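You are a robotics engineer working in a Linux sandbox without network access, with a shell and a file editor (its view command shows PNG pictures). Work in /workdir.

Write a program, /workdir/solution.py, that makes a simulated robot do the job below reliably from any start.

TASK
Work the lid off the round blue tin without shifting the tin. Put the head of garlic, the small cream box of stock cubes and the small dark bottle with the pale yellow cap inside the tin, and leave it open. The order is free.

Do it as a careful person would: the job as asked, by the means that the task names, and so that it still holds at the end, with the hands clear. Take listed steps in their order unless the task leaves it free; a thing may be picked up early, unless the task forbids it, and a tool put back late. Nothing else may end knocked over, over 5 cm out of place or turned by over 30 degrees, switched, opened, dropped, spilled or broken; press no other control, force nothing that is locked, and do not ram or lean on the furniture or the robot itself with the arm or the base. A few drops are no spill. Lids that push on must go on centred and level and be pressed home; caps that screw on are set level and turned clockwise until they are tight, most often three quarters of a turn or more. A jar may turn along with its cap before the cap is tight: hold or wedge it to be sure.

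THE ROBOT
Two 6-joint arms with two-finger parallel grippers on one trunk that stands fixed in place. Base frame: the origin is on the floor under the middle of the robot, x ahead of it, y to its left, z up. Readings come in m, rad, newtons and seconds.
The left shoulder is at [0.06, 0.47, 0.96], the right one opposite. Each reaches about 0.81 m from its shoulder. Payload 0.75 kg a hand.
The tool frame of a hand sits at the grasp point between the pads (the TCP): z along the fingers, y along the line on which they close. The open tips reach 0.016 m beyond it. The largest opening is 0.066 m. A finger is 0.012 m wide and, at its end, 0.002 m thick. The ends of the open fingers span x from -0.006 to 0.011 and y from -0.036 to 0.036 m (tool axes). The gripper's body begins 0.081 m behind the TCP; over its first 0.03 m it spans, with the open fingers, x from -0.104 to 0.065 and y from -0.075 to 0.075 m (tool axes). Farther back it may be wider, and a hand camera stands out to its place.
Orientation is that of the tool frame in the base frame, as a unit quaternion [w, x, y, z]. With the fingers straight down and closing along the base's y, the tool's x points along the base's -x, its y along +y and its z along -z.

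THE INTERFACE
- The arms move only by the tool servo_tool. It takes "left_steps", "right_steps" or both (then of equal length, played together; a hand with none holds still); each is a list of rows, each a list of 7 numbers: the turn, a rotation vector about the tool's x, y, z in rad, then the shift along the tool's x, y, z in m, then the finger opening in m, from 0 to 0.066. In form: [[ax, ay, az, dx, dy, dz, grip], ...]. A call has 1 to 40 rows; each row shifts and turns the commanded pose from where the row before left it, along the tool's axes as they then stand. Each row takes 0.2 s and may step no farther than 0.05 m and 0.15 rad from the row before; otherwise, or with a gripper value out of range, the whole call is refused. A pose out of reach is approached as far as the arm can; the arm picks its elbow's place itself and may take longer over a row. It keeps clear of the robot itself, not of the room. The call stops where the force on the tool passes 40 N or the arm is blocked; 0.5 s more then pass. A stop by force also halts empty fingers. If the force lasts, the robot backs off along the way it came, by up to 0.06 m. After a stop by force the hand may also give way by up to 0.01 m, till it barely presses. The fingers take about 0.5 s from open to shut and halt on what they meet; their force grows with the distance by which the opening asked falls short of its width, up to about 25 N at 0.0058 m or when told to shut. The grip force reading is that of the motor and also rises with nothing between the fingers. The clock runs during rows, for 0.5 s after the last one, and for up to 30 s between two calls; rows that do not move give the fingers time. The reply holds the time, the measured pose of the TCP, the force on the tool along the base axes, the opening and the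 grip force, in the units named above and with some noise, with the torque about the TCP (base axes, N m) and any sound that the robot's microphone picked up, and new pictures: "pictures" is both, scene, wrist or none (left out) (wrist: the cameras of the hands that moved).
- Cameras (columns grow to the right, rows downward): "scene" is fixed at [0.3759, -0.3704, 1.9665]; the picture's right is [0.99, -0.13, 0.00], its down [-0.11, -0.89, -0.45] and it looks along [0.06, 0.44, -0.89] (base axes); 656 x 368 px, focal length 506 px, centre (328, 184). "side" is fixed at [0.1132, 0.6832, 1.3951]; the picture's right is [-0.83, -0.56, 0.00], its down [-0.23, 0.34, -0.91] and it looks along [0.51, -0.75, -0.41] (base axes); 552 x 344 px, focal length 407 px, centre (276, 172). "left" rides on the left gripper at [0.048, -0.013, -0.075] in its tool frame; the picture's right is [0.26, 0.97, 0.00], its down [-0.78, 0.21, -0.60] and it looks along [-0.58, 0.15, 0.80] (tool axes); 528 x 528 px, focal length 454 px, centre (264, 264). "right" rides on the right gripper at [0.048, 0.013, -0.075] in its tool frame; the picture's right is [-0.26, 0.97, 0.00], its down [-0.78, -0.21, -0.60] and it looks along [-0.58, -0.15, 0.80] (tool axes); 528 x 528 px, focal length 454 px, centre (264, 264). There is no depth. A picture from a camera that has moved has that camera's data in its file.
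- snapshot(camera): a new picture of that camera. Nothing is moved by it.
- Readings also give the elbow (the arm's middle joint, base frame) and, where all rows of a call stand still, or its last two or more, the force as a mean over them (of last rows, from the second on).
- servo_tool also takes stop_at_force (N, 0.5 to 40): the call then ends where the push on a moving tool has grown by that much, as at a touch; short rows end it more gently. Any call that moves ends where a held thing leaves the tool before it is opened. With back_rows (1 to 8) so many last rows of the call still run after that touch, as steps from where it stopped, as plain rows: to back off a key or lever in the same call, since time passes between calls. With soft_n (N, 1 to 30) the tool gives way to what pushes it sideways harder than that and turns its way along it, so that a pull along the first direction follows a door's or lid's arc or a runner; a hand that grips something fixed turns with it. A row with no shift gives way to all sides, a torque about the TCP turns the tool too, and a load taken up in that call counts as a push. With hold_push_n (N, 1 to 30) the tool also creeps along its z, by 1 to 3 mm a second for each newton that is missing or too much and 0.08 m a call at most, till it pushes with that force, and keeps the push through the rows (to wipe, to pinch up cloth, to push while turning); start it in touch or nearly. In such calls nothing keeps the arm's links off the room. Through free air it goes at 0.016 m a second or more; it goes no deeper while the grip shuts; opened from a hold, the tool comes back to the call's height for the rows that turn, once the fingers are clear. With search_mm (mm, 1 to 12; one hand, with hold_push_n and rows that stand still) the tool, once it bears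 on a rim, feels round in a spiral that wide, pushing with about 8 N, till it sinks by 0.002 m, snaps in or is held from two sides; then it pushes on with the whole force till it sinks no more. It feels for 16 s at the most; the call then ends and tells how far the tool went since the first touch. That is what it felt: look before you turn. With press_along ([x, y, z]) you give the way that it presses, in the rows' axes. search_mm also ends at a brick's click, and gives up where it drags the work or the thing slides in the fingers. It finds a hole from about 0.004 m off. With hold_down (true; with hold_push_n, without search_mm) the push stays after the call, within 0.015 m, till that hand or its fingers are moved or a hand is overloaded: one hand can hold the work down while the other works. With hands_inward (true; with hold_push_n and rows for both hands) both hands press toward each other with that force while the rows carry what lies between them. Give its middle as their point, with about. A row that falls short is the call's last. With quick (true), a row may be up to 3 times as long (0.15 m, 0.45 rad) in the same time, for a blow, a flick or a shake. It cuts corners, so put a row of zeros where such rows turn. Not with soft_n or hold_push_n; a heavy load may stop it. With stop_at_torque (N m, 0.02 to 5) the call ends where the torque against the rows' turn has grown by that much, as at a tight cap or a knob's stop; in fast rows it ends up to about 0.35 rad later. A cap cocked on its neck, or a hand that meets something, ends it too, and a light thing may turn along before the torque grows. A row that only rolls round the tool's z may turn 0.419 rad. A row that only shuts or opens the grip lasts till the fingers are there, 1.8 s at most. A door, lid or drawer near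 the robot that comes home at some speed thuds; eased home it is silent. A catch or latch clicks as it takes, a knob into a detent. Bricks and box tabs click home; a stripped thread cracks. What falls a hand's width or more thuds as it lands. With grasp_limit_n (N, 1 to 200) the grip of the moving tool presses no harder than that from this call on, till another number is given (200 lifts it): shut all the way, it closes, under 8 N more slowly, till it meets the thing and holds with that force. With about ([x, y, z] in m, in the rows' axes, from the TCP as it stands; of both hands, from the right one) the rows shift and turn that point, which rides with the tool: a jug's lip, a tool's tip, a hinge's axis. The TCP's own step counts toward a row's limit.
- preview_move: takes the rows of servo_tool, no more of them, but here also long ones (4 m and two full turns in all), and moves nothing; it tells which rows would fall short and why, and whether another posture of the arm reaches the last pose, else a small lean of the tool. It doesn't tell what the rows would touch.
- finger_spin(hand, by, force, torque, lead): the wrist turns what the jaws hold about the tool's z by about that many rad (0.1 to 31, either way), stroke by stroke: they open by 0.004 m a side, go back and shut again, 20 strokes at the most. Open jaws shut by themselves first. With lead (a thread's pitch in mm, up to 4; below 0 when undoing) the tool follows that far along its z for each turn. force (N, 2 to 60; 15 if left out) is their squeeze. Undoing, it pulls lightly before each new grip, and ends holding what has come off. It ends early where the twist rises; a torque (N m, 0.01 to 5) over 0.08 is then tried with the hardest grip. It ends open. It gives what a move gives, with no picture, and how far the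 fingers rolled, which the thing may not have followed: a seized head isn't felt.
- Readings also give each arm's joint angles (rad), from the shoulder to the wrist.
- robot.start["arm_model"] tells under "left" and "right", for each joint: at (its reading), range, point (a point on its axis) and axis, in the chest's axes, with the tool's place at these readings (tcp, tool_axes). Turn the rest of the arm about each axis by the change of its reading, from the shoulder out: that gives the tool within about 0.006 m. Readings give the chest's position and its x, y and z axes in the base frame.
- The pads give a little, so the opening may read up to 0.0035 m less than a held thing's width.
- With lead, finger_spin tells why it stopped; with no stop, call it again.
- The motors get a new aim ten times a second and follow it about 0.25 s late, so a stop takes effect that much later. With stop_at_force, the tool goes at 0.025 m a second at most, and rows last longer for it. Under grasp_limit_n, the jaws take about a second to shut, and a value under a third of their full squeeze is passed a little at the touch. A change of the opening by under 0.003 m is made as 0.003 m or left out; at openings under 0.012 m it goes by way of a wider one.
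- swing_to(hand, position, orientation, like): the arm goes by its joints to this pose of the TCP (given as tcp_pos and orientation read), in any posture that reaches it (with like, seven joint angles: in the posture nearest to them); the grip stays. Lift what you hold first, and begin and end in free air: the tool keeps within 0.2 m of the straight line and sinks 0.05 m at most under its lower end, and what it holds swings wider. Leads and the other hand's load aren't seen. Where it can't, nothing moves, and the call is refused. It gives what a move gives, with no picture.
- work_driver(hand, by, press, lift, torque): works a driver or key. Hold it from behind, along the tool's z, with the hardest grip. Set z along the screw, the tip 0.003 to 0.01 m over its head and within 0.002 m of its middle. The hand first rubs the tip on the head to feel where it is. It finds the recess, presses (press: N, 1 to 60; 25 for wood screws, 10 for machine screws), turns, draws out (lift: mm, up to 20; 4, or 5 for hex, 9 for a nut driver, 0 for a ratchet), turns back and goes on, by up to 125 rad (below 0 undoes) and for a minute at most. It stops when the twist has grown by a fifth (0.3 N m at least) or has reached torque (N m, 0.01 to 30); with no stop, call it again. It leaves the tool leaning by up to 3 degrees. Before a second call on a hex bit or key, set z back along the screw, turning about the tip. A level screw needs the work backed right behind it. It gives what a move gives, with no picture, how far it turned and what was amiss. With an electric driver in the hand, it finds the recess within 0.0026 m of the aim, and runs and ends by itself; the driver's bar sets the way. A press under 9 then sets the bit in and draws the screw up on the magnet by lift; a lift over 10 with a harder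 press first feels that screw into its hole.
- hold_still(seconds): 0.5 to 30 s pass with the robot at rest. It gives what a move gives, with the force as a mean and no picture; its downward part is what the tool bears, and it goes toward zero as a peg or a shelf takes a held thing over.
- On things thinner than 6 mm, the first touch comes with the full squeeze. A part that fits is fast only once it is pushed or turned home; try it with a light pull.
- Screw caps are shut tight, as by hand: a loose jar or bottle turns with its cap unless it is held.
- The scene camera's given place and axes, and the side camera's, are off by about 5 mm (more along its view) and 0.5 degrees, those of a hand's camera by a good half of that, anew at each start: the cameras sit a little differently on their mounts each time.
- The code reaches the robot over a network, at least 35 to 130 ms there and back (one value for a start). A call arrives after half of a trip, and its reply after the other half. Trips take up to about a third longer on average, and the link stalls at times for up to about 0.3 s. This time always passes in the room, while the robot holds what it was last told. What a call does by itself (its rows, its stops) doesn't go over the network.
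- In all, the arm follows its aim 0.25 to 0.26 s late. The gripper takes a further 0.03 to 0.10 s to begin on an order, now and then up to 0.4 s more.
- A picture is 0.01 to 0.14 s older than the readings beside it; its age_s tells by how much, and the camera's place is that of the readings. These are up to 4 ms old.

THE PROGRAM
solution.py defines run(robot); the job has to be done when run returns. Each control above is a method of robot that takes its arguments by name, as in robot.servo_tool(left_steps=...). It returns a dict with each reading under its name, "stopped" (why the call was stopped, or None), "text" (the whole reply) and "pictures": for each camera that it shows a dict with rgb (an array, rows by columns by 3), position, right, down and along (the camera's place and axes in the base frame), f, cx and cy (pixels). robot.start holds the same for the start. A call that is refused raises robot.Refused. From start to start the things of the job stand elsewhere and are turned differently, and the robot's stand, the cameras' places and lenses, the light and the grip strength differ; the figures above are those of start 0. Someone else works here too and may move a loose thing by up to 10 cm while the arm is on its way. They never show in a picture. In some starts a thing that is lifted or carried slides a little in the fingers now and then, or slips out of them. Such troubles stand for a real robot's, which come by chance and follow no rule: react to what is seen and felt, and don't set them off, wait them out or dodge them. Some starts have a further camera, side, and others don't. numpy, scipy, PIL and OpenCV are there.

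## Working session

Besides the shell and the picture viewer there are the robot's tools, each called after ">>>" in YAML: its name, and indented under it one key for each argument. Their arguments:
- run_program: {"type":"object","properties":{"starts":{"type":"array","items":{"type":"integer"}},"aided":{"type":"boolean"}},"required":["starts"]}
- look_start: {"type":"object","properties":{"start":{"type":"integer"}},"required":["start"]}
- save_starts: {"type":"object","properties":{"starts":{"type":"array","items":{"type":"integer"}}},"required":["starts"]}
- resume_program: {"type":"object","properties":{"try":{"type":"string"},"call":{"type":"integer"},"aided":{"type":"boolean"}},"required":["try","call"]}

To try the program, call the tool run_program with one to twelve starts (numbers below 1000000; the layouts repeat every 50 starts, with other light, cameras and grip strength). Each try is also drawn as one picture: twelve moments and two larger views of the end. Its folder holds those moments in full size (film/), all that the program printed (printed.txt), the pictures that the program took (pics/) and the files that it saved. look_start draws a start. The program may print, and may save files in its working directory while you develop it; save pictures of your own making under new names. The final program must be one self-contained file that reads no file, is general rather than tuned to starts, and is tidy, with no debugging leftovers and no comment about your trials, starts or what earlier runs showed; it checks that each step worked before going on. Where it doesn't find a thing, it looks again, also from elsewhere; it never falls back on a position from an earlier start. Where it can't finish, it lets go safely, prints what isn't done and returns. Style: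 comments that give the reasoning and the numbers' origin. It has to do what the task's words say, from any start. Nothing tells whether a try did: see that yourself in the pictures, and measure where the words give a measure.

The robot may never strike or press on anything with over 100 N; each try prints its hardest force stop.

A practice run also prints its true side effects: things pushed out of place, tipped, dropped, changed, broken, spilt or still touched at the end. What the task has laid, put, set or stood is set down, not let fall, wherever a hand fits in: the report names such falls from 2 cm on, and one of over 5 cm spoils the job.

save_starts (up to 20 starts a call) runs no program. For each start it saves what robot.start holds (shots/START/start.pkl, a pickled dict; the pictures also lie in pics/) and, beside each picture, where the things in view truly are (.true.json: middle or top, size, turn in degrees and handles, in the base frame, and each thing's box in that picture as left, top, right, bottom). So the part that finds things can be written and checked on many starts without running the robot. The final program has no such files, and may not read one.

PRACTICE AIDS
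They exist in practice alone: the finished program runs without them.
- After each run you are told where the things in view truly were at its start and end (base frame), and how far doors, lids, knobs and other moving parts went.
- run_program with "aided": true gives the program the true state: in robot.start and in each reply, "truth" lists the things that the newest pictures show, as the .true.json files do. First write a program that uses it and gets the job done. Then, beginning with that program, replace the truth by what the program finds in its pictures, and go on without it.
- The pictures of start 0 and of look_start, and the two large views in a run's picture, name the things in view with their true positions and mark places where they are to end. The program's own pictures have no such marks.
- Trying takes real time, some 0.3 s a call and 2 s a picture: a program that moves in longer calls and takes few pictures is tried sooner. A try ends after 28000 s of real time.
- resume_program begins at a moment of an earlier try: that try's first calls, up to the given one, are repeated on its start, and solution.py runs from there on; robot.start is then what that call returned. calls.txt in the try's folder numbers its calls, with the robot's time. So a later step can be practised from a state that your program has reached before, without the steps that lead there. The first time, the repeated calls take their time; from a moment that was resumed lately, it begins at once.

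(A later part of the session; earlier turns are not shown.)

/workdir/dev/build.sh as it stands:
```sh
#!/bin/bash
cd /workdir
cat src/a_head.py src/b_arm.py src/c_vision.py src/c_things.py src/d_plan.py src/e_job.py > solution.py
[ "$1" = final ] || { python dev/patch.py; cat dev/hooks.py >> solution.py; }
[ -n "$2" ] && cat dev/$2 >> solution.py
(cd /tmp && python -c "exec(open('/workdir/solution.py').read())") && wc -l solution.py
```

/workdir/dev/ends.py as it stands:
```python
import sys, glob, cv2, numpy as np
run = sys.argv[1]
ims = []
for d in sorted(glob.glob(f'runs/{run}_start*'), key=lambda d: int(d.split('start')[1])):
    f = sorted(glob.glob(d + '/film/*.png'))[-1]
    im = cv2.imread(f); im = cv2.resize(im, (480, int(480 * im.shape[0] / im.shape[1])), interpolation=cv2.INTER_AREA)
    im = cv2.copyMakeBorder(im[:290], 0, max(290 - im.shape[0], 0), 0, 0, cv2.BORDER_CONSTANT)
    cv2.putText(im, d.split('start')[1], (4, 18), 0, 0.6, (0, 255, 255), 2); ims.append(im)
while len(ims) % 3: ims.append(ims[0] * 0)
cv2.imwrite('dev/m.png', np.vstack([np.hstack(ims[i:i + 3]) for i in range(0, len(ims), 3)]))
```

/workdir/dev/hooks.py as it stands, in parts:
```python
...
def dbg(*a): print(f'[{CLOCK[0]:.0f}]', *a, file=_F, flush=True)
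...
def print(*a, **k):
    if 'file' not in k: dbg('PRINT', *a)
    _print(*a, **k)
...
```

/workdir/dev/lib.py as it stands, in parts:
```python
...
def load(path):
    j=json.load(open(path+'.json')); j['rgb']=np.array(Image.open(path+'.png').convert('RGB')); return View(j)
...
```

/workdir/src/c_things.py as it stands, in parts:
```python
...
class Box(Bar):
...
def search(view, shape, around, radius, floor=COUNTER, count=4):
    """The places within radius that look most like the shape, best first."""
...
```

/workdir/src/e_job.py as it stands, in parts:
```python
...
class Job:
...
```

View /workdir/dev/m.png

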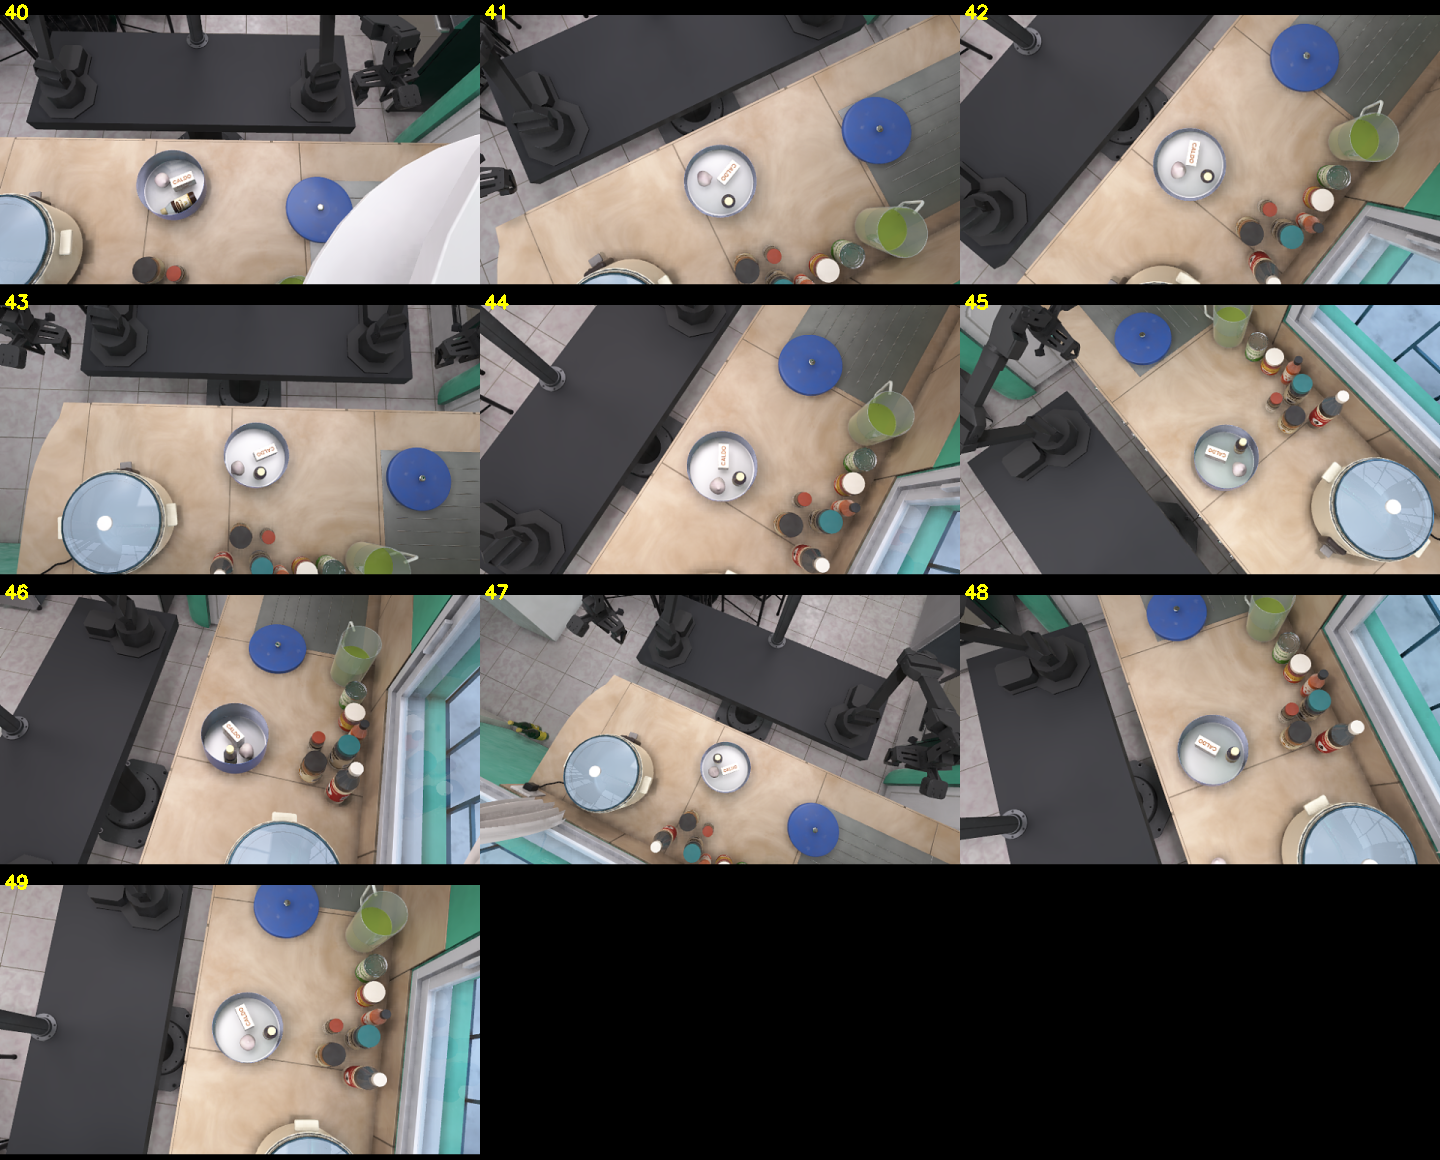

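```bash
cd /workdir && sed -n 76,88p runs/040_start48/calls.txt && python - <<'E'
import pickle,numpy as np
log=pickle.load(open('/workdir/runs/042_start48/log.pkl','rb'))
C={}
for e in log:
    if 'offset' in e: C[e['cam']]=[e[k].tolist() for k in ('offset','shift','eye_error')]
import re
ready=[l for l in open('/workdir/runs/042_start48/dbg.txt') if 'READY' in l][0]
tin=[float(x)/1000 for x in re.search(r'READY \[(.*?)\]',ready)[1].split()]
open('/workdir/dev/resume48.py','w').write(f'''

# dev: carry on from a state with the tin open and the box inside
_init0 = Job.__init__
def __init__(self, robot):
    _init0(self, robot)
    C = {C!r}
    for arm in self.arms:
        arm.offset, arm.shift, arm.eye_error = map(np.array, C[arm.side])
    self.tin, self.watched, self.open = np.array({tin!r}), True, True
    self.lid = np.array([0.499, 0.463, 0.924])
    self.inside["box of stock cubes"] = Box(self.tin + [-0.008, 0.021, -0.056], np.radians(129))
    self.failures["head of garlic"] = 1
Job.__init__ = __init__
Job.unfold = lambda self: None
''')
print(tin)
E
dev/build.sh hooks resume48.py
```

```text
76 124.4 s servo_tool
77 125.4 s servo_tool
78 126.5 s servo_tool
79 127.5 s servo_tool
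80 128.5 s servo_tool
81 131.3 s servo_tool
82 132.6 s servo_tool
83 134.4 s servo_tool
84 134.5 s snapshot
85 137.8 s servo_tool
86 137.9 s snapshot
87 142.8 s servo_tool
88 143.0 s snapshot
[0.437, -0.020300000000000002, 0.995]
1804 solution.py
```

```bash
cd /workdir && python - <<'E'
import json,glob
for f in sorted(glob.glob('runs/040_start48/pics/1[01]*.json')):
    j=json.load(open(f)); print(f[-14:], {k:v for k,v in j.items() if k not in ('position','right','down','along','f','cx','cy')})
E
sed -n 84,100p runs/040_start48/calls.txt; grep -n snapshot runs/040_start48/calls.txt | sed -n 14,30p
```

```text
/104_left.json {'age_s': 0.04}
106_scene.json {'age_s': 0.063}
108_right.json {'age_s': 0.038}
110_right.json {'age_s': 0.029}
113_right.json {'age_s': 0.022}
115_scene.json {'age_s': 0.077}
/117_left.json {'age_s': 0.033}
/119_left.json {'age_s': 0.051}
84 134.5 s snapshot
85 137.8 s servo_tool
86 137.9 s snapshot
87 142.8 s servo_tool
88 143.0 s snapshot
89 144.8 s servo_tool
90 145.0 s snapshot
91 148.1 s servo_tool
92 148.2 s snapshot
93 152.5 s servo_tool
94 152.6 s snapshot
95 156.0 s servo_tool
96 156.1 s snapshot
97 157.4 s servo_tool
98 157.5 s snapshot
99 160.0 s servo_tool
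100 160.1 s snapshot
53:53 88.0 s snapshot
55:55 90.2 s snapshot
57:57 95.4 s snapshot
84:84 134.5 s snapshot
86:86 137.9 s snapshot
88:88 143.0 s snapshot
90:90 145.0 s snapshot
92:92 148.2 s snapshot
94:94 152.6 s snapshot
96:96 156.1 s snapshot
98:98 157.5 s snapshot
100:100 160.1 s snapshot
102:102 162.7 s snapshot
104:104 165.2 s snapshot
107:107 172.8 s snapshot
110:110 177.8 s snapshot
112:112 179.8 s snapshot
```

>>> resume_program:
  try: "040_start48"
  call: 93

```text
start 48: the program ran to its end; ended at 277 s after 92 calls; force stops 0; side effects: none; picture: runs/043_start48/film.png
truly, at the start (base frame, m): biscuit tin middle [0.44, -0.02, 0.952], turned -90.0 degrees; bottle of vanilla essence middle [0.684, 0.086, 0.965], turned 73.0 degrees; head of garlic middle [0.358, -0.224, 0.933], turned 25.0 degrees; box of stock cubes middle [0.488, 0.206, 0.935], turned -154.0 degrees; lid middle [0.44, -0.02, 0.998], turned -90.0 degrees
truly, at the end (base frame, m): biscuit tin middle [0.441, -0.019, 0.952], turned -90.0 degrees; bottle of vanilla essence middle [0.492, -0.045, 0.969], turned 65.0 degrees; head of garlic middle [0.427, -0.054, 0.936], turned 39.0 degrees; box of stock cubes middle [0.433, 0.002, 0.939], turned 129.0 degrees; rice cooker lever middle [0.483, -0.412, 0.974], slid to -0.0 (shut 0.0, open 0.016); lid middle [0.499, 0.463, 0.93], turned -40.0 degrees; rice cooker lid middle [0.64, -0.39, 1.135], turned -90.0 degrees; rice cooker pot middle [0.64, -0.39, 1.033], turned -90.0 degrees; rice cooker middle [0.634, -0.391, 1.005], turned -82.0 degrees
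truly, parts that move: second counter drawer slides from 0 (shut) to 370 (open) mm: 0 at the start, 0 to 0 on the way, 0 at the end; fourth counter drawer slides from 0 (shut) to 370 (open) mm: 0 at the start, 0 to 0 on the way, 0 at the end; rice cooker lever slides from 0 (shut) to 16 (open) mm: -0 at the start, -0 to -0 on the way, -0 at the end
Done.
```

```bash
cd /workdir && dev/build.sh final && awk 'length>100' solution.py | wc -l; ls runs | sed 's/.*start//' | sort -n | uniq | tail -5; diff dev/old/solution_040.py solution.py; cp solution.py dev/old/solution_044.py
```

```text
1683 solution.py
0
627
629
634
637
689
242a243,244
>                 # Fingers that have lost their load take half a second to shut and show it.
>                 self.take(self.robot.hold_still(seconds=0.5))
653a656
>     proof = 0.5                         # a mean score in two close looks that no jar comes up to
706c709
<     height, radius, width, squeeze, release = 0.023, 0.025, 0.046, 14, 0.057
---
>     height, radius, width, squeeze, release, proof = 0.023, 0.025, 0.046, 14, 0.057, 0.56
771c774
<     half, period = (0.035, 0.015, 0.025), np.pi
---
>     half, period, proof = (0.035, 0.015, 0.025), np.pi, 0.72
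906c909
<     # Only what lies before the robot and within 0.8 m of a shoulder can be fetched.
---
>     # The counter begins 0.26 m ahead or more, and a hand gets 0.8 m from its shoulder.
908c911
<     pos = pos[(np.hypot(dx, dy) <= radius) & (pos[:, 0] > 0.22) & near]
---
>     pos = pos[(np.hypot(dx, dy) <= radius) & (pos[:, 0] > 0.26) & near]
1135a1139,1140
> # A thing in plain view scores 0.7 to 1; the jars' caps and labels mostly score less than this.
> CLEAR = 0.65
1142a1148,1149
>     # The wrist cannot bend far enough to aim any nearer, but the picture takes in 10 cm more.
>     point = np.array([max(point[0], 0.31), *point[1:]])
1272,1273c1279,1282
<         """Pictures of the counter from high up, for what the scene camera does not show."""
<         for arm, places in ((self.left, (0.38, 0.18, 0.0)), (self.right, (-0.3, -0.1))):
---
>         """Pictures from high up, for what the scene camera does not show. Each has about 25 cm
>         each way clear of the fingers, so together they cover all the counter within reach."""
>         across = [0.42, 0.24, 0.06]
>         for arm in self.arms:
1275,1276c1284,1285
<             for y in places:
<                 point = np.array([0.52, y, COUNTER])
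---
>             for x, y in zip([0.36] * 3 + [0.6] * 3, across + across[::-1]):
>                 point = np.array([x, y * np.sign(SHOULDER[arm.side][1]), COUNTER])
1284a1294
>         """The sightings outside the tin, one for each place, in the order of their promise."""
1287,1288c1297,1303
<         beside = [thing for thing in found if apart(thing.pos, self.tin) > TIN_RADIUS + 0.008]
<         return sorted(beside, key=lambda thing: doubt(thing) - thing.score)
---
> 
>         kept = []
>         for thing in sorted(found, key=lambda thing: doubt(thing) - thing.score):
>             if (apart(thing.pos, self.tin) > TIN_RADIUS + 0.008
>                     and all(apart(thing.pos, other.pos) > 0.025 for other in kept)):
>                 kept.append(thing)
>         return kept
1478c1493,1494
<             pairs = [(a, b) for a in firsts for b in seconds if a.misfit(b) < 1.8]
---
>             pairs = [(a, b) for a in firsts for b in seconds
>                      if a.misfit(b) < 1.8 and (a.score + b.score) / 2 > a.proof]
1495c1511
<             if thing is None and guess.score > 0.65:
---
>             if thing is None and guess.score > CLEAR:
1593c1609
<         found = self.locate(name, self.guesses[name])
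---
>         found = self.locate(name, [guess for guess in self.guesses[name] if guess.score > CLEAR])
1598a1615
>             # A faint likeness is mostly a jar, so it is followed up only after a look all round.
1600,1601c1617,1618
<                     for thing in find(view, self.shapes(name), self.tin, 0.5, least=0.5)]
<             found = self.locate(name, self.likeliest(seen))
---
>                     for thing in find(view, self.shapes(name), self.tin, 0.6, least=0.5)]
>             found = self.locate(name, self.likeliest(seen + self.guesses[name]))
```

>>> run_program:
  starts: [740,741,742,743,744,745,746,747,748,749,750,751]

```text
start 740: the program ran to its end; ended at 216 s after 146 calls; force stops 0; side effects: none; picture: runs/044_start740/film.png
truly, at the start (base frame, m): biscuit tin middle [0.44, -0.02, 0.952], turned -90.0 degrees; bottle of vanilla essence middle [0.626, 0.087, 0.965], turned -112.0 degrees; head of garlic middle [0.315, -0.165, 0.933], turned -90.0 degrees; box of stock cubes middle [0.374, 0.185, 0.935], turned 116.0 degrees; lid middle [0.44, -0.02, 0.998], turned -90.0 degrees; rice cooker lever middle [0.483, -0.412, 0.974], slid to -0.0 (shut 0.0, open 0.016)
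truly, at the end (base frame, m): biscuit tin middle [0.441, -0.019, 0.952], turned -90.0 degrees; bottle of vanilla essence middle [0.497, -0.02, 0.969], turned -106.0 degrees; head of garlic middle [0.421, -0.061, 0.937], turned -78.0 degrees; box of stock cubes middle [0.427, 0.011, 0.939], turned 117.0 degrees; rice cooker lever middle [0.483, -0.412, 0.974], slid to -0.0 (shut 0.0, open 0.016); lid middle [0.496, 0.432, 0.93], turned -49.0 degrees; rice cooker lid middle [0.64, -0.39, 1.135], turned -90.0 degrees; rice cooker pot middle [0.64, -0.39, 1.033], turned -90.0 degrees; rice cooker middle [0.634, -0.391, 1.005], turned -82.0 degrees
truly, parts that move: rice cooker lever slides from 0 (shut) to 16 (open) mm: -0 at the start, -0 to -0 on the way, -0 at the end; third counter drawer slides from 0 (shut) to 370 (open) mm: 0 at the start, 0 to 0 on the way, 0 at the end; second counter drawer slides from 0 (shut) to 370 (open) mm: 0 at the start, 0 to 0 on the way, 0 at the end
Done.

start 741: the program ran to its end; ended at 240 s after 156 calls; force stops 0; side effects: none; picture: runs/044_start741/film.png
truly, at the start (base frame, m): biscuit tin middle [0.44, -0.07, 0.952], turned -90.0 degrees; bottle of vanilla essence middle [0.669, 0.064, 0.965], turned -89.0 degrees; head of garlic middle [0.42, -0.36, 0.933], turned -132.0 degrees; box of stock cubes middle [0.387, 0.184, 0.935], turned -13.0 degrees; lid middle [0.44, -0.07, 0.998], turned -90.0 degrees
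truly, at the end (base frame, m): biscuit tin middle [0.441, -0.068, 0.952], turned -90.0 degrees; bottle of vanilla essence middle [0.503, -0.075, 0.969], turned -84.0 degrees; head of garlic middle [0.413, -0.121, 0.937], turned -82.0 degrees; box of stock cubes middle [0.429, -0.042, 0.939], turned -66.0 degrees; rice cooker lever middle [0.483, -0.462, 0.974], slid to -0.0 (shut 0.0, open 0.016); lid middle [0.499, 0.409, 0.93], turned -43.0 degrees; rice cooker lid middle [0.64, -0.44, 1.135], turned -90.0 degrees; rice cooker pot middle [0.64, -0.44, 1.033], turned -90.0 degrees; rice cooker middle [0.634, -0.441, 1.005], turned -82.0 degrees
truly, parts that move: rice cooker lever slides from 0 (shut) to 16 (open) mm: -0 at the start, -0 to -0 on the way, -0 at the end; third counter drawer slides from 0 (shut) to 370 (open) mm: 0 at the start, 0 to 0 on the way, 0 at the end; second counter drawer slides from 0 (shut) to 370 (open) mm: 0 at the start, 0 to 0 on the way, 0 at the end
Trouble with the box of stock cubes: the box of stock cubes is no longer where it was seen.
Done.

start 742: the program ran to its end; ended at 230 s after 153 calls; force stops 0; side effects: none; picture: runs/044_start742/film.png
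truly, at the start (base frame, m): biscuit tin middle [0.44, 0.03, 0.952], turned -90.0 degrees; bottle of vanilla essence middle [0.629, 0.24, 0.965], turned 50.0 degrees; head of garlic middle [0.409, -0.143, 0.933], turned 134.0 degrees; box of stock cubes middle [0.536, 0.231, 0.935], turned -46.0 degrees; rice cooker lever middle [0.483, -0.362, 0.974], slid to -0.0 (shut 0.0, open 0.016); lid middle [0.44, 0.03, 0.998], turned -90.0 degrees; rice cooker lid middle [0.64, -0.34, 1.135], turned -90.0 degrees; rice cooker pot middle [0.64, -0.34, 1.033], turned -90.0 degrees; rice cooker middle [0.634, -0.341, 1.005], turned -82.0 degrees
truly, at the end (base frame, m): biscuit tin middle [0.439, 0.03, 0.952], turned -90.0 degrees; bottle of vanilla essence middle [0.496, 0.029, 0.969], turned 27.0 degrees; head of garlic middle [0.412, -0.009, 0.937], turned 154.0 degrees; box of stock cubes middle [0.424, 0.055, 0.939], turned -59.0 degrees; rice cooker lever middle [0.483, -0.362, 0.974], slid to -0.0 (shut 0.0, open 0.016); lid middle [0.501, 0.491, 0.93], turned -39.0 degrees; rice cooker lid middle [0.64, -0.34, 1.135], turned -90.0 degrees
truly, parts that move: rice cooker lever slides from 0 (shut) to 16 (open) mm: -0 at the start, -0 to -0 on the way, -0 at the end; third counter drawer slides from 0 (shut) to 370 (open) mm: 0 at the start, 0 to 0 on the way, 0 at the end; fourth counter drawer slides from 0 (shut) to 370 (open) mm: 0 at the start, 0 to 0 on the way, 0 at the end
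Done.

start 743: the program ran to its end; ended at 349 s after 216 calls; force stops 0; side effects: none; picture: runs/044_start743/film.png
truly, at the start (base frame, m): biscuit tin middle [0.49, 0.03, 0.952], turned -90.0 degrees; bottle of vanilla essence middle [0.692, 0.138, 0.965], turned 88.0 degrees; head of garlic middle [0.392, -0.166, 0.933], turned 43.0 degrees; box of stock cubes middle [0.463, 0.306, 0.935], turned -101.0 degrees; rice cooker lever middle [0.533, -0.362, 0.974], slid to -0.0 (shut 0.0, open 0.016); lid middle [0.49, 0.03, 0.998], turned -90.0 degrees; rice cooker lid middle [0.69, -0.34, 1.135], turned -90.0 degrees; rice cooker pot middle [0.69, -0.34, 1.033], turned -90.0 degrees; rice cooker middle [0.684, -0.341, 1.005], turned -82.0 degrees
truly, at the end (base frame, m): biscuit tin middle [0.491, 0.032, 0.952], turned -90.0 degrees; bottle of vanilla essence middle [0.548, 0.023, 0.969], turned 87.0 degrees; head of garlic middle [0.509, -0.016, 0.937], turned 39.0 degrees; box of stock cubes middle [0.478, 0.061, 0.939], turned -66.0 degrees; rice cooker lever middle [0.533, -0.362, 0.974], slid to -0.0 (shut 0.0, open 0.016); lid middle [0.547, 0.549, 0.93], turned -36.0 degrees
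truly, parts that move: rice cooker lever slides from 0 (shut) to 16 (open) mm: -0 at the start, -0 to -0 on the way, -0 at the end; third counter drawer slides from 0 (shut) to 370 (open) mm: 0 at the start, 0 to 0 on the way, 0 at the end; fourth counter drawer slides from 0 (shut) to 370 (open) mm: 0 at the start, 0 to 0 on the way, 0 at the end
Trouble with the small bottle: the left arm stopped: the held thing left the tool.
Done.

start 744: the program ran to its end; ended at 291 s after 192 calls; force stops 0; side effects: none; picture: runs/044_start744/film.png
truly, at the start (base frame, m): biscuit tin middle [0.44, 0.03, 0.952], turned -90.0 degrees; bottle of vanilla essence middle [0.591, 0.239, 0.965], turned -76.0 degrees; head of garlic middle [0.389, -0.162, 0.933], turned 14.0 degrees; box of stock cubes middle [0.322, 0.176, 0.935], turned 154.0 degrees; lid middle [0.44, 0.03, 0.998], turned -90.0 degrees; rice cooker lever middle [0.483, -0.362, 0.974], slid to -0.0 (shut 0.0, open 0.016); rice cooker lid middle [0.64, -0.34, 1.135], turned -90.0 degrees; rice cooker pot middle [0.64, -0.34, 1.033], turned -90.0 degrees; rice cooker middle [0.634, -0.341, 1.005], turned -82.0 degrees
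truly, at the end (base frame, m): biscuit tin middle [0.44, 0.03, 0.952], turned -90.0 degrees; bottle of vanilla essence middle [0.492, 0.042, 0.969], turned -99.0 degrees; head of garlic middle [0.455, -0.03, 0.937], turned -22.0 degrees; box of stock cubes middle [0.427, 0.06, 0.939], turned 120.0 degrees; rice cooker lever middle [0.483, -0.362, 0.974], slid to -0.0 (shut 0.0, open 0.016); lid middle [0.502, 0.467, 0.93], turned -41.0 degrees; rice cooker lid middle [0.64, -0.34, 1.135], turned -90.0 degrees; rice cooker pot middle [0.64, -0.34, 1.033], turned -90.0 degrees
truly, parts that move: rice cooker lever slides from 0 (shut) to 16 (open) mm: -0 at the start, -0 to -0 on the way, -0 at the end; second counter drawer slides from 0 (shut) to 370 (open) mm: 0 at the start, 0 to 0 on the way, 0 at the end; third counter drawer slides from 0 (shut) to 370 (open) mm: 0 at the start, 0 to 0 on the way, 0 at the end; fourth counter drawer slides from 0 (shut) to 370 (open) mm: 0 at the start, 0 to 0 on the way, 0 at the end
Trouble with the head of garlic: the head of garlic is no longer where it was seen.
Done.

start 745: the program ran to its end; ended at 226 s after 153 calls; force stops 0; side effects: none; picture: runs/044_start745/film.png
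truly, at the start (base frame, m): biscuit tin middle [0.44, 0.03, 0.952], turned -90.0 degrees; bottle of vanilla essence middle [0.598, 0.068, 0.965], turned -55.0 degrees; head of garlic middle [0.345, -0.19, 0.933], turned -29.0 degrees; box of stock cubes middle [0.518, 0.306, 0.935], turned 171.0 degrees; rice cooker lever middle [0.483, -0.362, 0.974], slid to -0.0 (shut 0.0, open 0.016); lid middle [0.44, 0.03, 0.998], turned -90.0 degrees; rice cooker lid middle [0.64, -0.34, 1.135], turned -90.0 degrees; rice cooker pot middle [0.64, -0.34, 1.033], turned -90.0 degrees; rice cooker middle [0.634, -0.341, 1.005], turned -82.0 degrees
truly, at the end (base frame, m): biscuit tin middle [0.441, 0.031, 0.952], turned -90.0 degrees; bottle of vanilla essence middle [0.494, 0.034, 0.969], turned -52.0 degrees; head of garlic middle [0.456, -0.022, 0.937], turned -52.0 degrees; box of stock cubes middle [0.427, 0.06, 0.939], turned 120.0 degrees; rice cooker lever middle [0.483, -0.362, 0.974], slid to -0.0 (shut 0.0, open 0.016); lid middle [0.502, 0.551, 0.93], turned -30.0 degrees; rice cooker lid middle [0.64, -0.34, 1.135], turned -90.0 degrees; rice cooker pot middle [0.64, -0.34, 1.033], turned -90.0 degrees
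truly, parts that move: rice cooker lever slides from 0 (shut) to 16 (open) mm: -0 at the start, -0 to -0 on the way, -0 at the end; third counter drawer slides from 0 (shut) to 370 (open) mm: 0 at the start, 0 to 0 on the way, 0 at the end; fourth counter drawer slides from 0 (shut) to 370 (open) mm: 0 at the start, 0 to 0 on the way, 0 at the end
Done.

start 746: the program ran to its end; ended at 281 s after 180 calls; force stops 0; side effects: none; picture: runs/044_start746/film.png
truly, at the start (base frame, m): biscuit tin middle [0.54, 0.08, 0.952], turned -90.0 degrees; bottle of vanilla essence middle [0.782, 0.285, 0.965], turned -103.0 degrees; head of garlic middle [0.522, -0.175, 0.933], turned -90.0 degrees; box of stock cubes middle [0.524, 0.223, 0.935], turned 3.0 degrees; lid middle [0.54, 0.08, 0.998], turned -90.0 degrees; rice cooker lever middle [0.583, -0.312, 0.974], slid to -0.0 (shut 0.0, open 0.016)
truly, at the end (base frame, m): biscuit tin middle [0.541, 0.081, 0.952], turned -90.0 degrees; bottle of vanilla essence middle [0.6, 0.077, 0.969], turned -108.0 degrees; head of garlic middle [0.565, 0.032, 0.937], turned -94.0 degrees; box of stock cubes middle [0.524, 0.092, 0.939], turned -13.0 degrees; lid middle [0.602, 0.471, 0.929], turned -53.0 degrees; rice cooker lever middle [0.583, -0.312, 0.974], slid to -0.0 (shut 0.0, open 0.016)
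truly, parts that move: rice cooker lever slides from 0 (shut) to 16 (open) mm: -0 at the start, -0 to -0 on the way, -0 at the end; third counter drawer slides from 0 (shut) to 370 (open) mm: 0 at the start, 0 to 0 on the way, 0 at the end; fourth counter drawer slides from 0 (shut) to 370 (open) mm: 0 at the start, 0 to 0 on the way, 0 at the end
Done.

start 747: the program ran to its end; ended at 274 s after 181 calls; force stops 0; side effects: none; picture: runs/044_start747/film.png
truly, at the start (base frame, m): biscuit tin middle [0.49, 0.03, 0.952], turned -90.0 degrees; bottle of vanilla essence middle [0.679, 0.139, 0.965], turned 80.0 degrees; head of garlic middle [0.537, -0.118, 0.933], turned -33.0 degrees; box of stock cubes middle [0.555, 0.191, 0.935], turned 103.0 degrees; rice cooker lever middle [0.533, -0.362, 0.974], slid to -0.0 (shut 0.0, open 0.016); lid middle [0.49, 0.03, 0.998], turned -90.0 degrees; rice cooker lid middle [0.69, -0.34, 1.135], turned -90.0 degrees; rice cooker pot middle [0.69, -0.34, 1.033], turned -90.0 degrees; rice cooker middle [0.684, -0.341, 1.005], turned -82.0 degrees
truly, at the end (base frame, m): biscuit tin middle [0.49, 0.031, 0.952], turned -90.0 degrees; bottle of vanilla essence middle [0.547, 0.04, 0.969], turned 79.0 degrees; head of garlic middle [0.511, -0.015, 0.937], turned -57.0 degrees; box of stock cubes middle [0.479, 0.059, 0.939], turned 112.0 degrees; rice cooker lever middle [0.533, -0.362, 0.974], slid to -0.0 (shut 0.0, open 0.016); lid middle [0.554, 0.446, 0.93], turned -48.0 degrees
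truly, parts that move: rice cooker lever slides from 0 (shut) to 16 (open) mm: -0 at the start, -0 to -0 on the way, -0 at the end; third counter drawer slides from 0 (shut) to 370 (open) mm: 0 at the start, 0 to 0 on the way, 0 at the end; fourth counter drawer slides from 0 (shut) to 370 (open) mm: 0 at the start, 0 to 0 on the way, 0 at the end
Done.

start 748: the program ran to its end; ended at 224 s after 150 calls; force stops 0; side effects: none; picture: runs/044_start748/film.png
truly, at the start (base frame, m): biscuit tin middle [0.44, -0.02, 0.952], turned -90.0 degrees; bottle of vanilla essence middle [0.684, 0.086, 0.965], turned 73.0 degrees; head of garlic middle [0.358, -0.224, 0.933], turned 25.0 degrees; box of stock cubes middle [0.488, 0.206, 0.935], turned -154.0 degrees; lid middle [0.44, -0.02, 0.998], turned -90.0 degrees; rice cooker lever middle [0.483, -0.412, 0.974], slid to -0.0 (shut 0.0, open 0.016)
truly, at the end (base frame, m): biscuit tin middle [0.442, -0.017, 0.952], turned -90.0 degrees; bottle of vanilla essence middle [0.5, -0.023, 0.969], turned 74.0 degrees; head of garlic middle [0.416, -0.069, 0.937], turned 43.0 degrees; box of stock cubes middle [0.427, 0.009, 0.939], turned 118.0 degrees; lid middle [0.438, 0.473, 0.93], turned -44.0 degrees; rice cooker lever middle [0.483, -0.412, 0.974], slid to -0.0 (shut 0.0, open 0.016); rice cooker lid middle [0.64, -0.39, 1.135], turned -90.0 degrees; rice cooker pot middle [0.64, -0.39, 1.033], turned -90.0 degrees; rice cooker middle [0.634, -0.391, 1.005], turned -82.0 degrees
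truly, parts that move: rice cooker lever slides from 0 (shut) to 16 (open) mm: -0 at the start, -0 to -0 on the way, -0 at the end; third counter drawer slides from 0 (shut) to 370 (open) mm: 0 at the start, 0 to 0 on the way, 0 at the end; fourth counter drawer slides from 0 (shut) to 370 (open) mm: 0 at the start, 0 to 0 on the way, 0 at the end
Done.

start 749: the program ran to its end; ended at 214 s after 147 calls; force stops 0; side effects: none; picture: runs/044_start749/film.png
truly, at the start (base frame, m): biscuit tin middle [0.44, 0.08, 0.952], turned -90.0 degrees; bottle of vanilla essence middle [0.656, 0.263, 0.965], turned -150.0 degrees; head of garlic middle [0.314, -0.091, 0.933], turned -41.0 degrees; box of stock cubes middle [0.553, 0.232, 0.935], turned 151.0 degrees; lid middle [0.44, 0.08, 0.998], turned -90.0 degrees; rice cooker lever middle [0.483, -0.312, 0.974], slid to -0.0 (shut 0.0, open 0.016); rice cooker lid middle [0.64, -0.29, 1.135], turned -90.0 degrees; rice cooker pot middle [0.64, -0.29, 1.033], turned -90.0 degrees; rice cooker middle [0.634, -0.291, 1.005], turned -82.0 degrees
truly, at the end (base frame, m): biscuit tin middle [0.44, 0.081, 0.952], turned -90.0 degrees; bottle of vanilla essence middle [0.501, 0.081, 0.969], turned -164.0 degrees; head of garlic middle [0.451, 0.04, 0.937], turned -57.0 degrees; box of stock cubes middle [0.427, 0.113, 0.939], turned 124.0 degrees; lid middle [0.503, 0.501, 0.93], turned -41.0 degrees; rice cooker lever middle [0.483, -0.312, 0.974], slid to -0.0 (shut 0.0, open 0.016); rice cooker lid middle [0.64, -0.29, 1.135], turned -90.0 degrees
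truly, parts that move: rice cooker lever slides from 0 (shut) to 16 (open) mm: -0 at the start, -0 to -0 on the way, -0 at the end; third counter drawer slides from 0 (shut) to 370 (open) mm: 0 at the start, 0 to 0 on the way, 0 at the end; fourth counter drawer slides from 0 (shut) to 370 (open) mm: 0 at the start, 0 to 0 on the way, 0 at the end
Done.

start 750: the program ran to its end; ended at 269 s after 165 calls; force stops 0; side effects: none; picture: runs/044_start750/film.png
truly, at the start (base frame, m): biscuit tin middle [0.49, 0.03, 0.952], turned -90.0 degrees; bottle of vanilla essence middle [0.748, 0.17, 0.965], turned 18.0 degrees; head of garlic middle [0.371, -0.126, 0.933], turned 113.0 degrees; box of stock cubes middle [0.407, 0.257, 0.935], turned -114.0 degrees; rice cooker lever middle [0.533, -0.362, 0.974], slid to -0.0 (shut 0.0, open 0.016); lid middle [0.49, 0.03, 0.998], turned -90.0 degrees; rice cooker lid middle [0.69, -0.34, 1.135], turned -90.0 degrees; rice cooker pot middle [0.69, -0.34, 1.033], turned -90.0 degrees; rice cooker middle [0.684, -0.341, 1.005], turned -82.0 degrees
truly, at the end (base frame, m): biscuit tin middle [0.491, 0.031, 0.952], turned -90.0 degrees; bottle of vanilla essence middle [0.542, 0.045, 0.969], turned 35.0 degrees; head of garlic middle [0.512, -0.005, 0.937], turned 100.0 degrees; box of stock cubes middle [0.478, 0.059, 0.939], turned 113.0 degrees; rice cooker lever middle [0.533, -0.362, 0.974], slid to -0.0 (shut 0.0, open 0.016); lid middle [0.551, 0.49, 0.93], turned -42.0 degrees
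truly, parts that move: rice cooker lever slides from 0 (shut) to 16 (open) mm: -0 at the start, -0 to -0 on the way, -0 at the end; third counter drawer slides from 0 (shut) to 370 (open) mm: 0 at the start, 0 to 0 on the way, 0 at the end; second counter drawer slides from 0 (shut) to 370 (open) mm: 0 at the start, 0 to 0 on the way, 0 at the end; fourth counter drawer slides from 0 (shut) to 370 (open) mm: 0 at the start, 0 to 0 on the way, 0 at the end
Trouble with the box of stock cubes: the box of stock cubes is no longer where it was seen.
Trouble with the small bottle: the small bottle is no longer where it was seen.
Done.

start 751: the program ran to its end; ended at 218 s after 150 calls; force stops 0; side effects: none; picture: runs/044_start751/film.png
truly, at the start (base frame, m): biscuit tin middle [0.44, 0.08, 0.952], turned -90.0 degrees; bottle of vanilla essence middle [0.662, 0.217, 0.965], turned -179.0 degrees; head of garlic middle [0.357, -0.103, 0.933], turned 124.0 degrees; box of stock cubes middle [0.425, 0.311, 0.935], turned 15.0 degrees; lid middle [0.44, 0.08, 0.998], turned -90.0 degrees; rice cooker lever middle [0.483, -0.312, 0.974], slid to -0.0 (shut 0.0, open 0.016); rice cooker lid middle [0.64, -0.29, 1.135], turned -90.0 degrees; rice cooker pot middle [0.64, -0.29, 1.033], turned -90.0 degrees; rice cooker middle [0.634, -0.291, 1.005], turned -82.0 degrees
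truly, at the end (base frame, m): biscuit tin middle [0.44, 0.081, 0.952], turned -90.0 degrees; bottle of vanilla essence middle [0.499, 0.096, 0.969], turned 174.0 degrees; head of garlic middle [0.45, 0.047, 0.937], turned 102.0 degrees; box of stock cubes middle [0.423, 0.122, 0.939], turned -68.0 degrees; lid middle [0.508, 0.552, 0.93], turned -34.0 degrees; rice cooker lever middle [0.483, -0.312, 0.974], slid to -0.0 (shut 0.0, open 0.016); rice cooker lid middle [0.64, -0.29, 1.135], turned -90.0 degrees
truly, parts that move: rice cooker lever slides from 0 (shut) to 16 (open) mm: -0 at the start, -0 to -0 on the way, -0 at the end; third counter drawer slides from 0 (shut) to 370 (open) mm: 0 at the start, 0 to 0 on the way, 0 at the end
Done.
```

```bash
cd /workdir && python dev/ends.py 044; for s in 743 744 747; do ls runs/044_start$s/pics | grep png | tr '\n' ' '; echo; done
```

```text
000_left.png 000_right.png 000_scene.png 000_side.png 003_scene.png 005_right.png 008_right.png 010_right.png 014_left.png 017_left.png 019_left.png 022_scene.png 023_scene.png 024_scene.png 026_left.png 029_left.png 063_scene.png 066_left.png 068_left.png 071_left.png 101_left.png 103_scene.png 105_left.png 108_left.png 110_left.png 139_left.png 141_scene.png 143_left.png 145_left.png 147_left.png 149_left.png 151_left.png 154_left.png 157_right.png 159_right.png 161_right.png 163_right.png 166_right.png 168_right.png 171_left.png 173_left.png 176_left.png 187_scene.png 189_left.png 191_left.png 194_left.png 196_left.png 198_left.png 201_left.png 204_right.png 206_right.png 209_right.png 211_right.png 213_right.png 216_right.png 219_left.png 221_left.png 223_left.png 248_left.png 250_scene.png 
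000_left.png 000_right.png 000_scene.png 000_side.png 003_scene.png 005_right.png 008_right.png 010_right.png 014_left.png 017_left.png 019_left.png 022_scene.png 023_scene.png 024_scene.png 026_left.png 029_left.png 061_scene.png 064_left.png 066_left.png 069_left.png 100_left.png 103_scene.png 105_left.png 108_left.png 110_left.png 113_scene.png 115_right.png 118_right.png 120_right.png 151_scene.png 153_left.png 155_left.png 158_left.png 181_left.png 183_scene.png 185_left.png 187_left.png 189_left.png 222_left.png 224_scene.png 
000_left.png 000_right.png 000_scene.png 000_side.png 003_scene.png 005_right.png 008_right.png 010_right.png 014_left.png 017_left.png 019_left.png 022_scene.png 023_scene.png 024_scene.png 026_left.png 029_left.png 064_scene.png 067_left.png 069_left.png 072_left.png 097_left.png 100_scene.png 102_right.png 105_right.png 107_right.png 137_scene.png 139_left.png 141_left.png 144_left.png 171_left.png 173_scene.png 175_left.png 177_left.png 179_left.png 210_left.png 212_scene.png 
```

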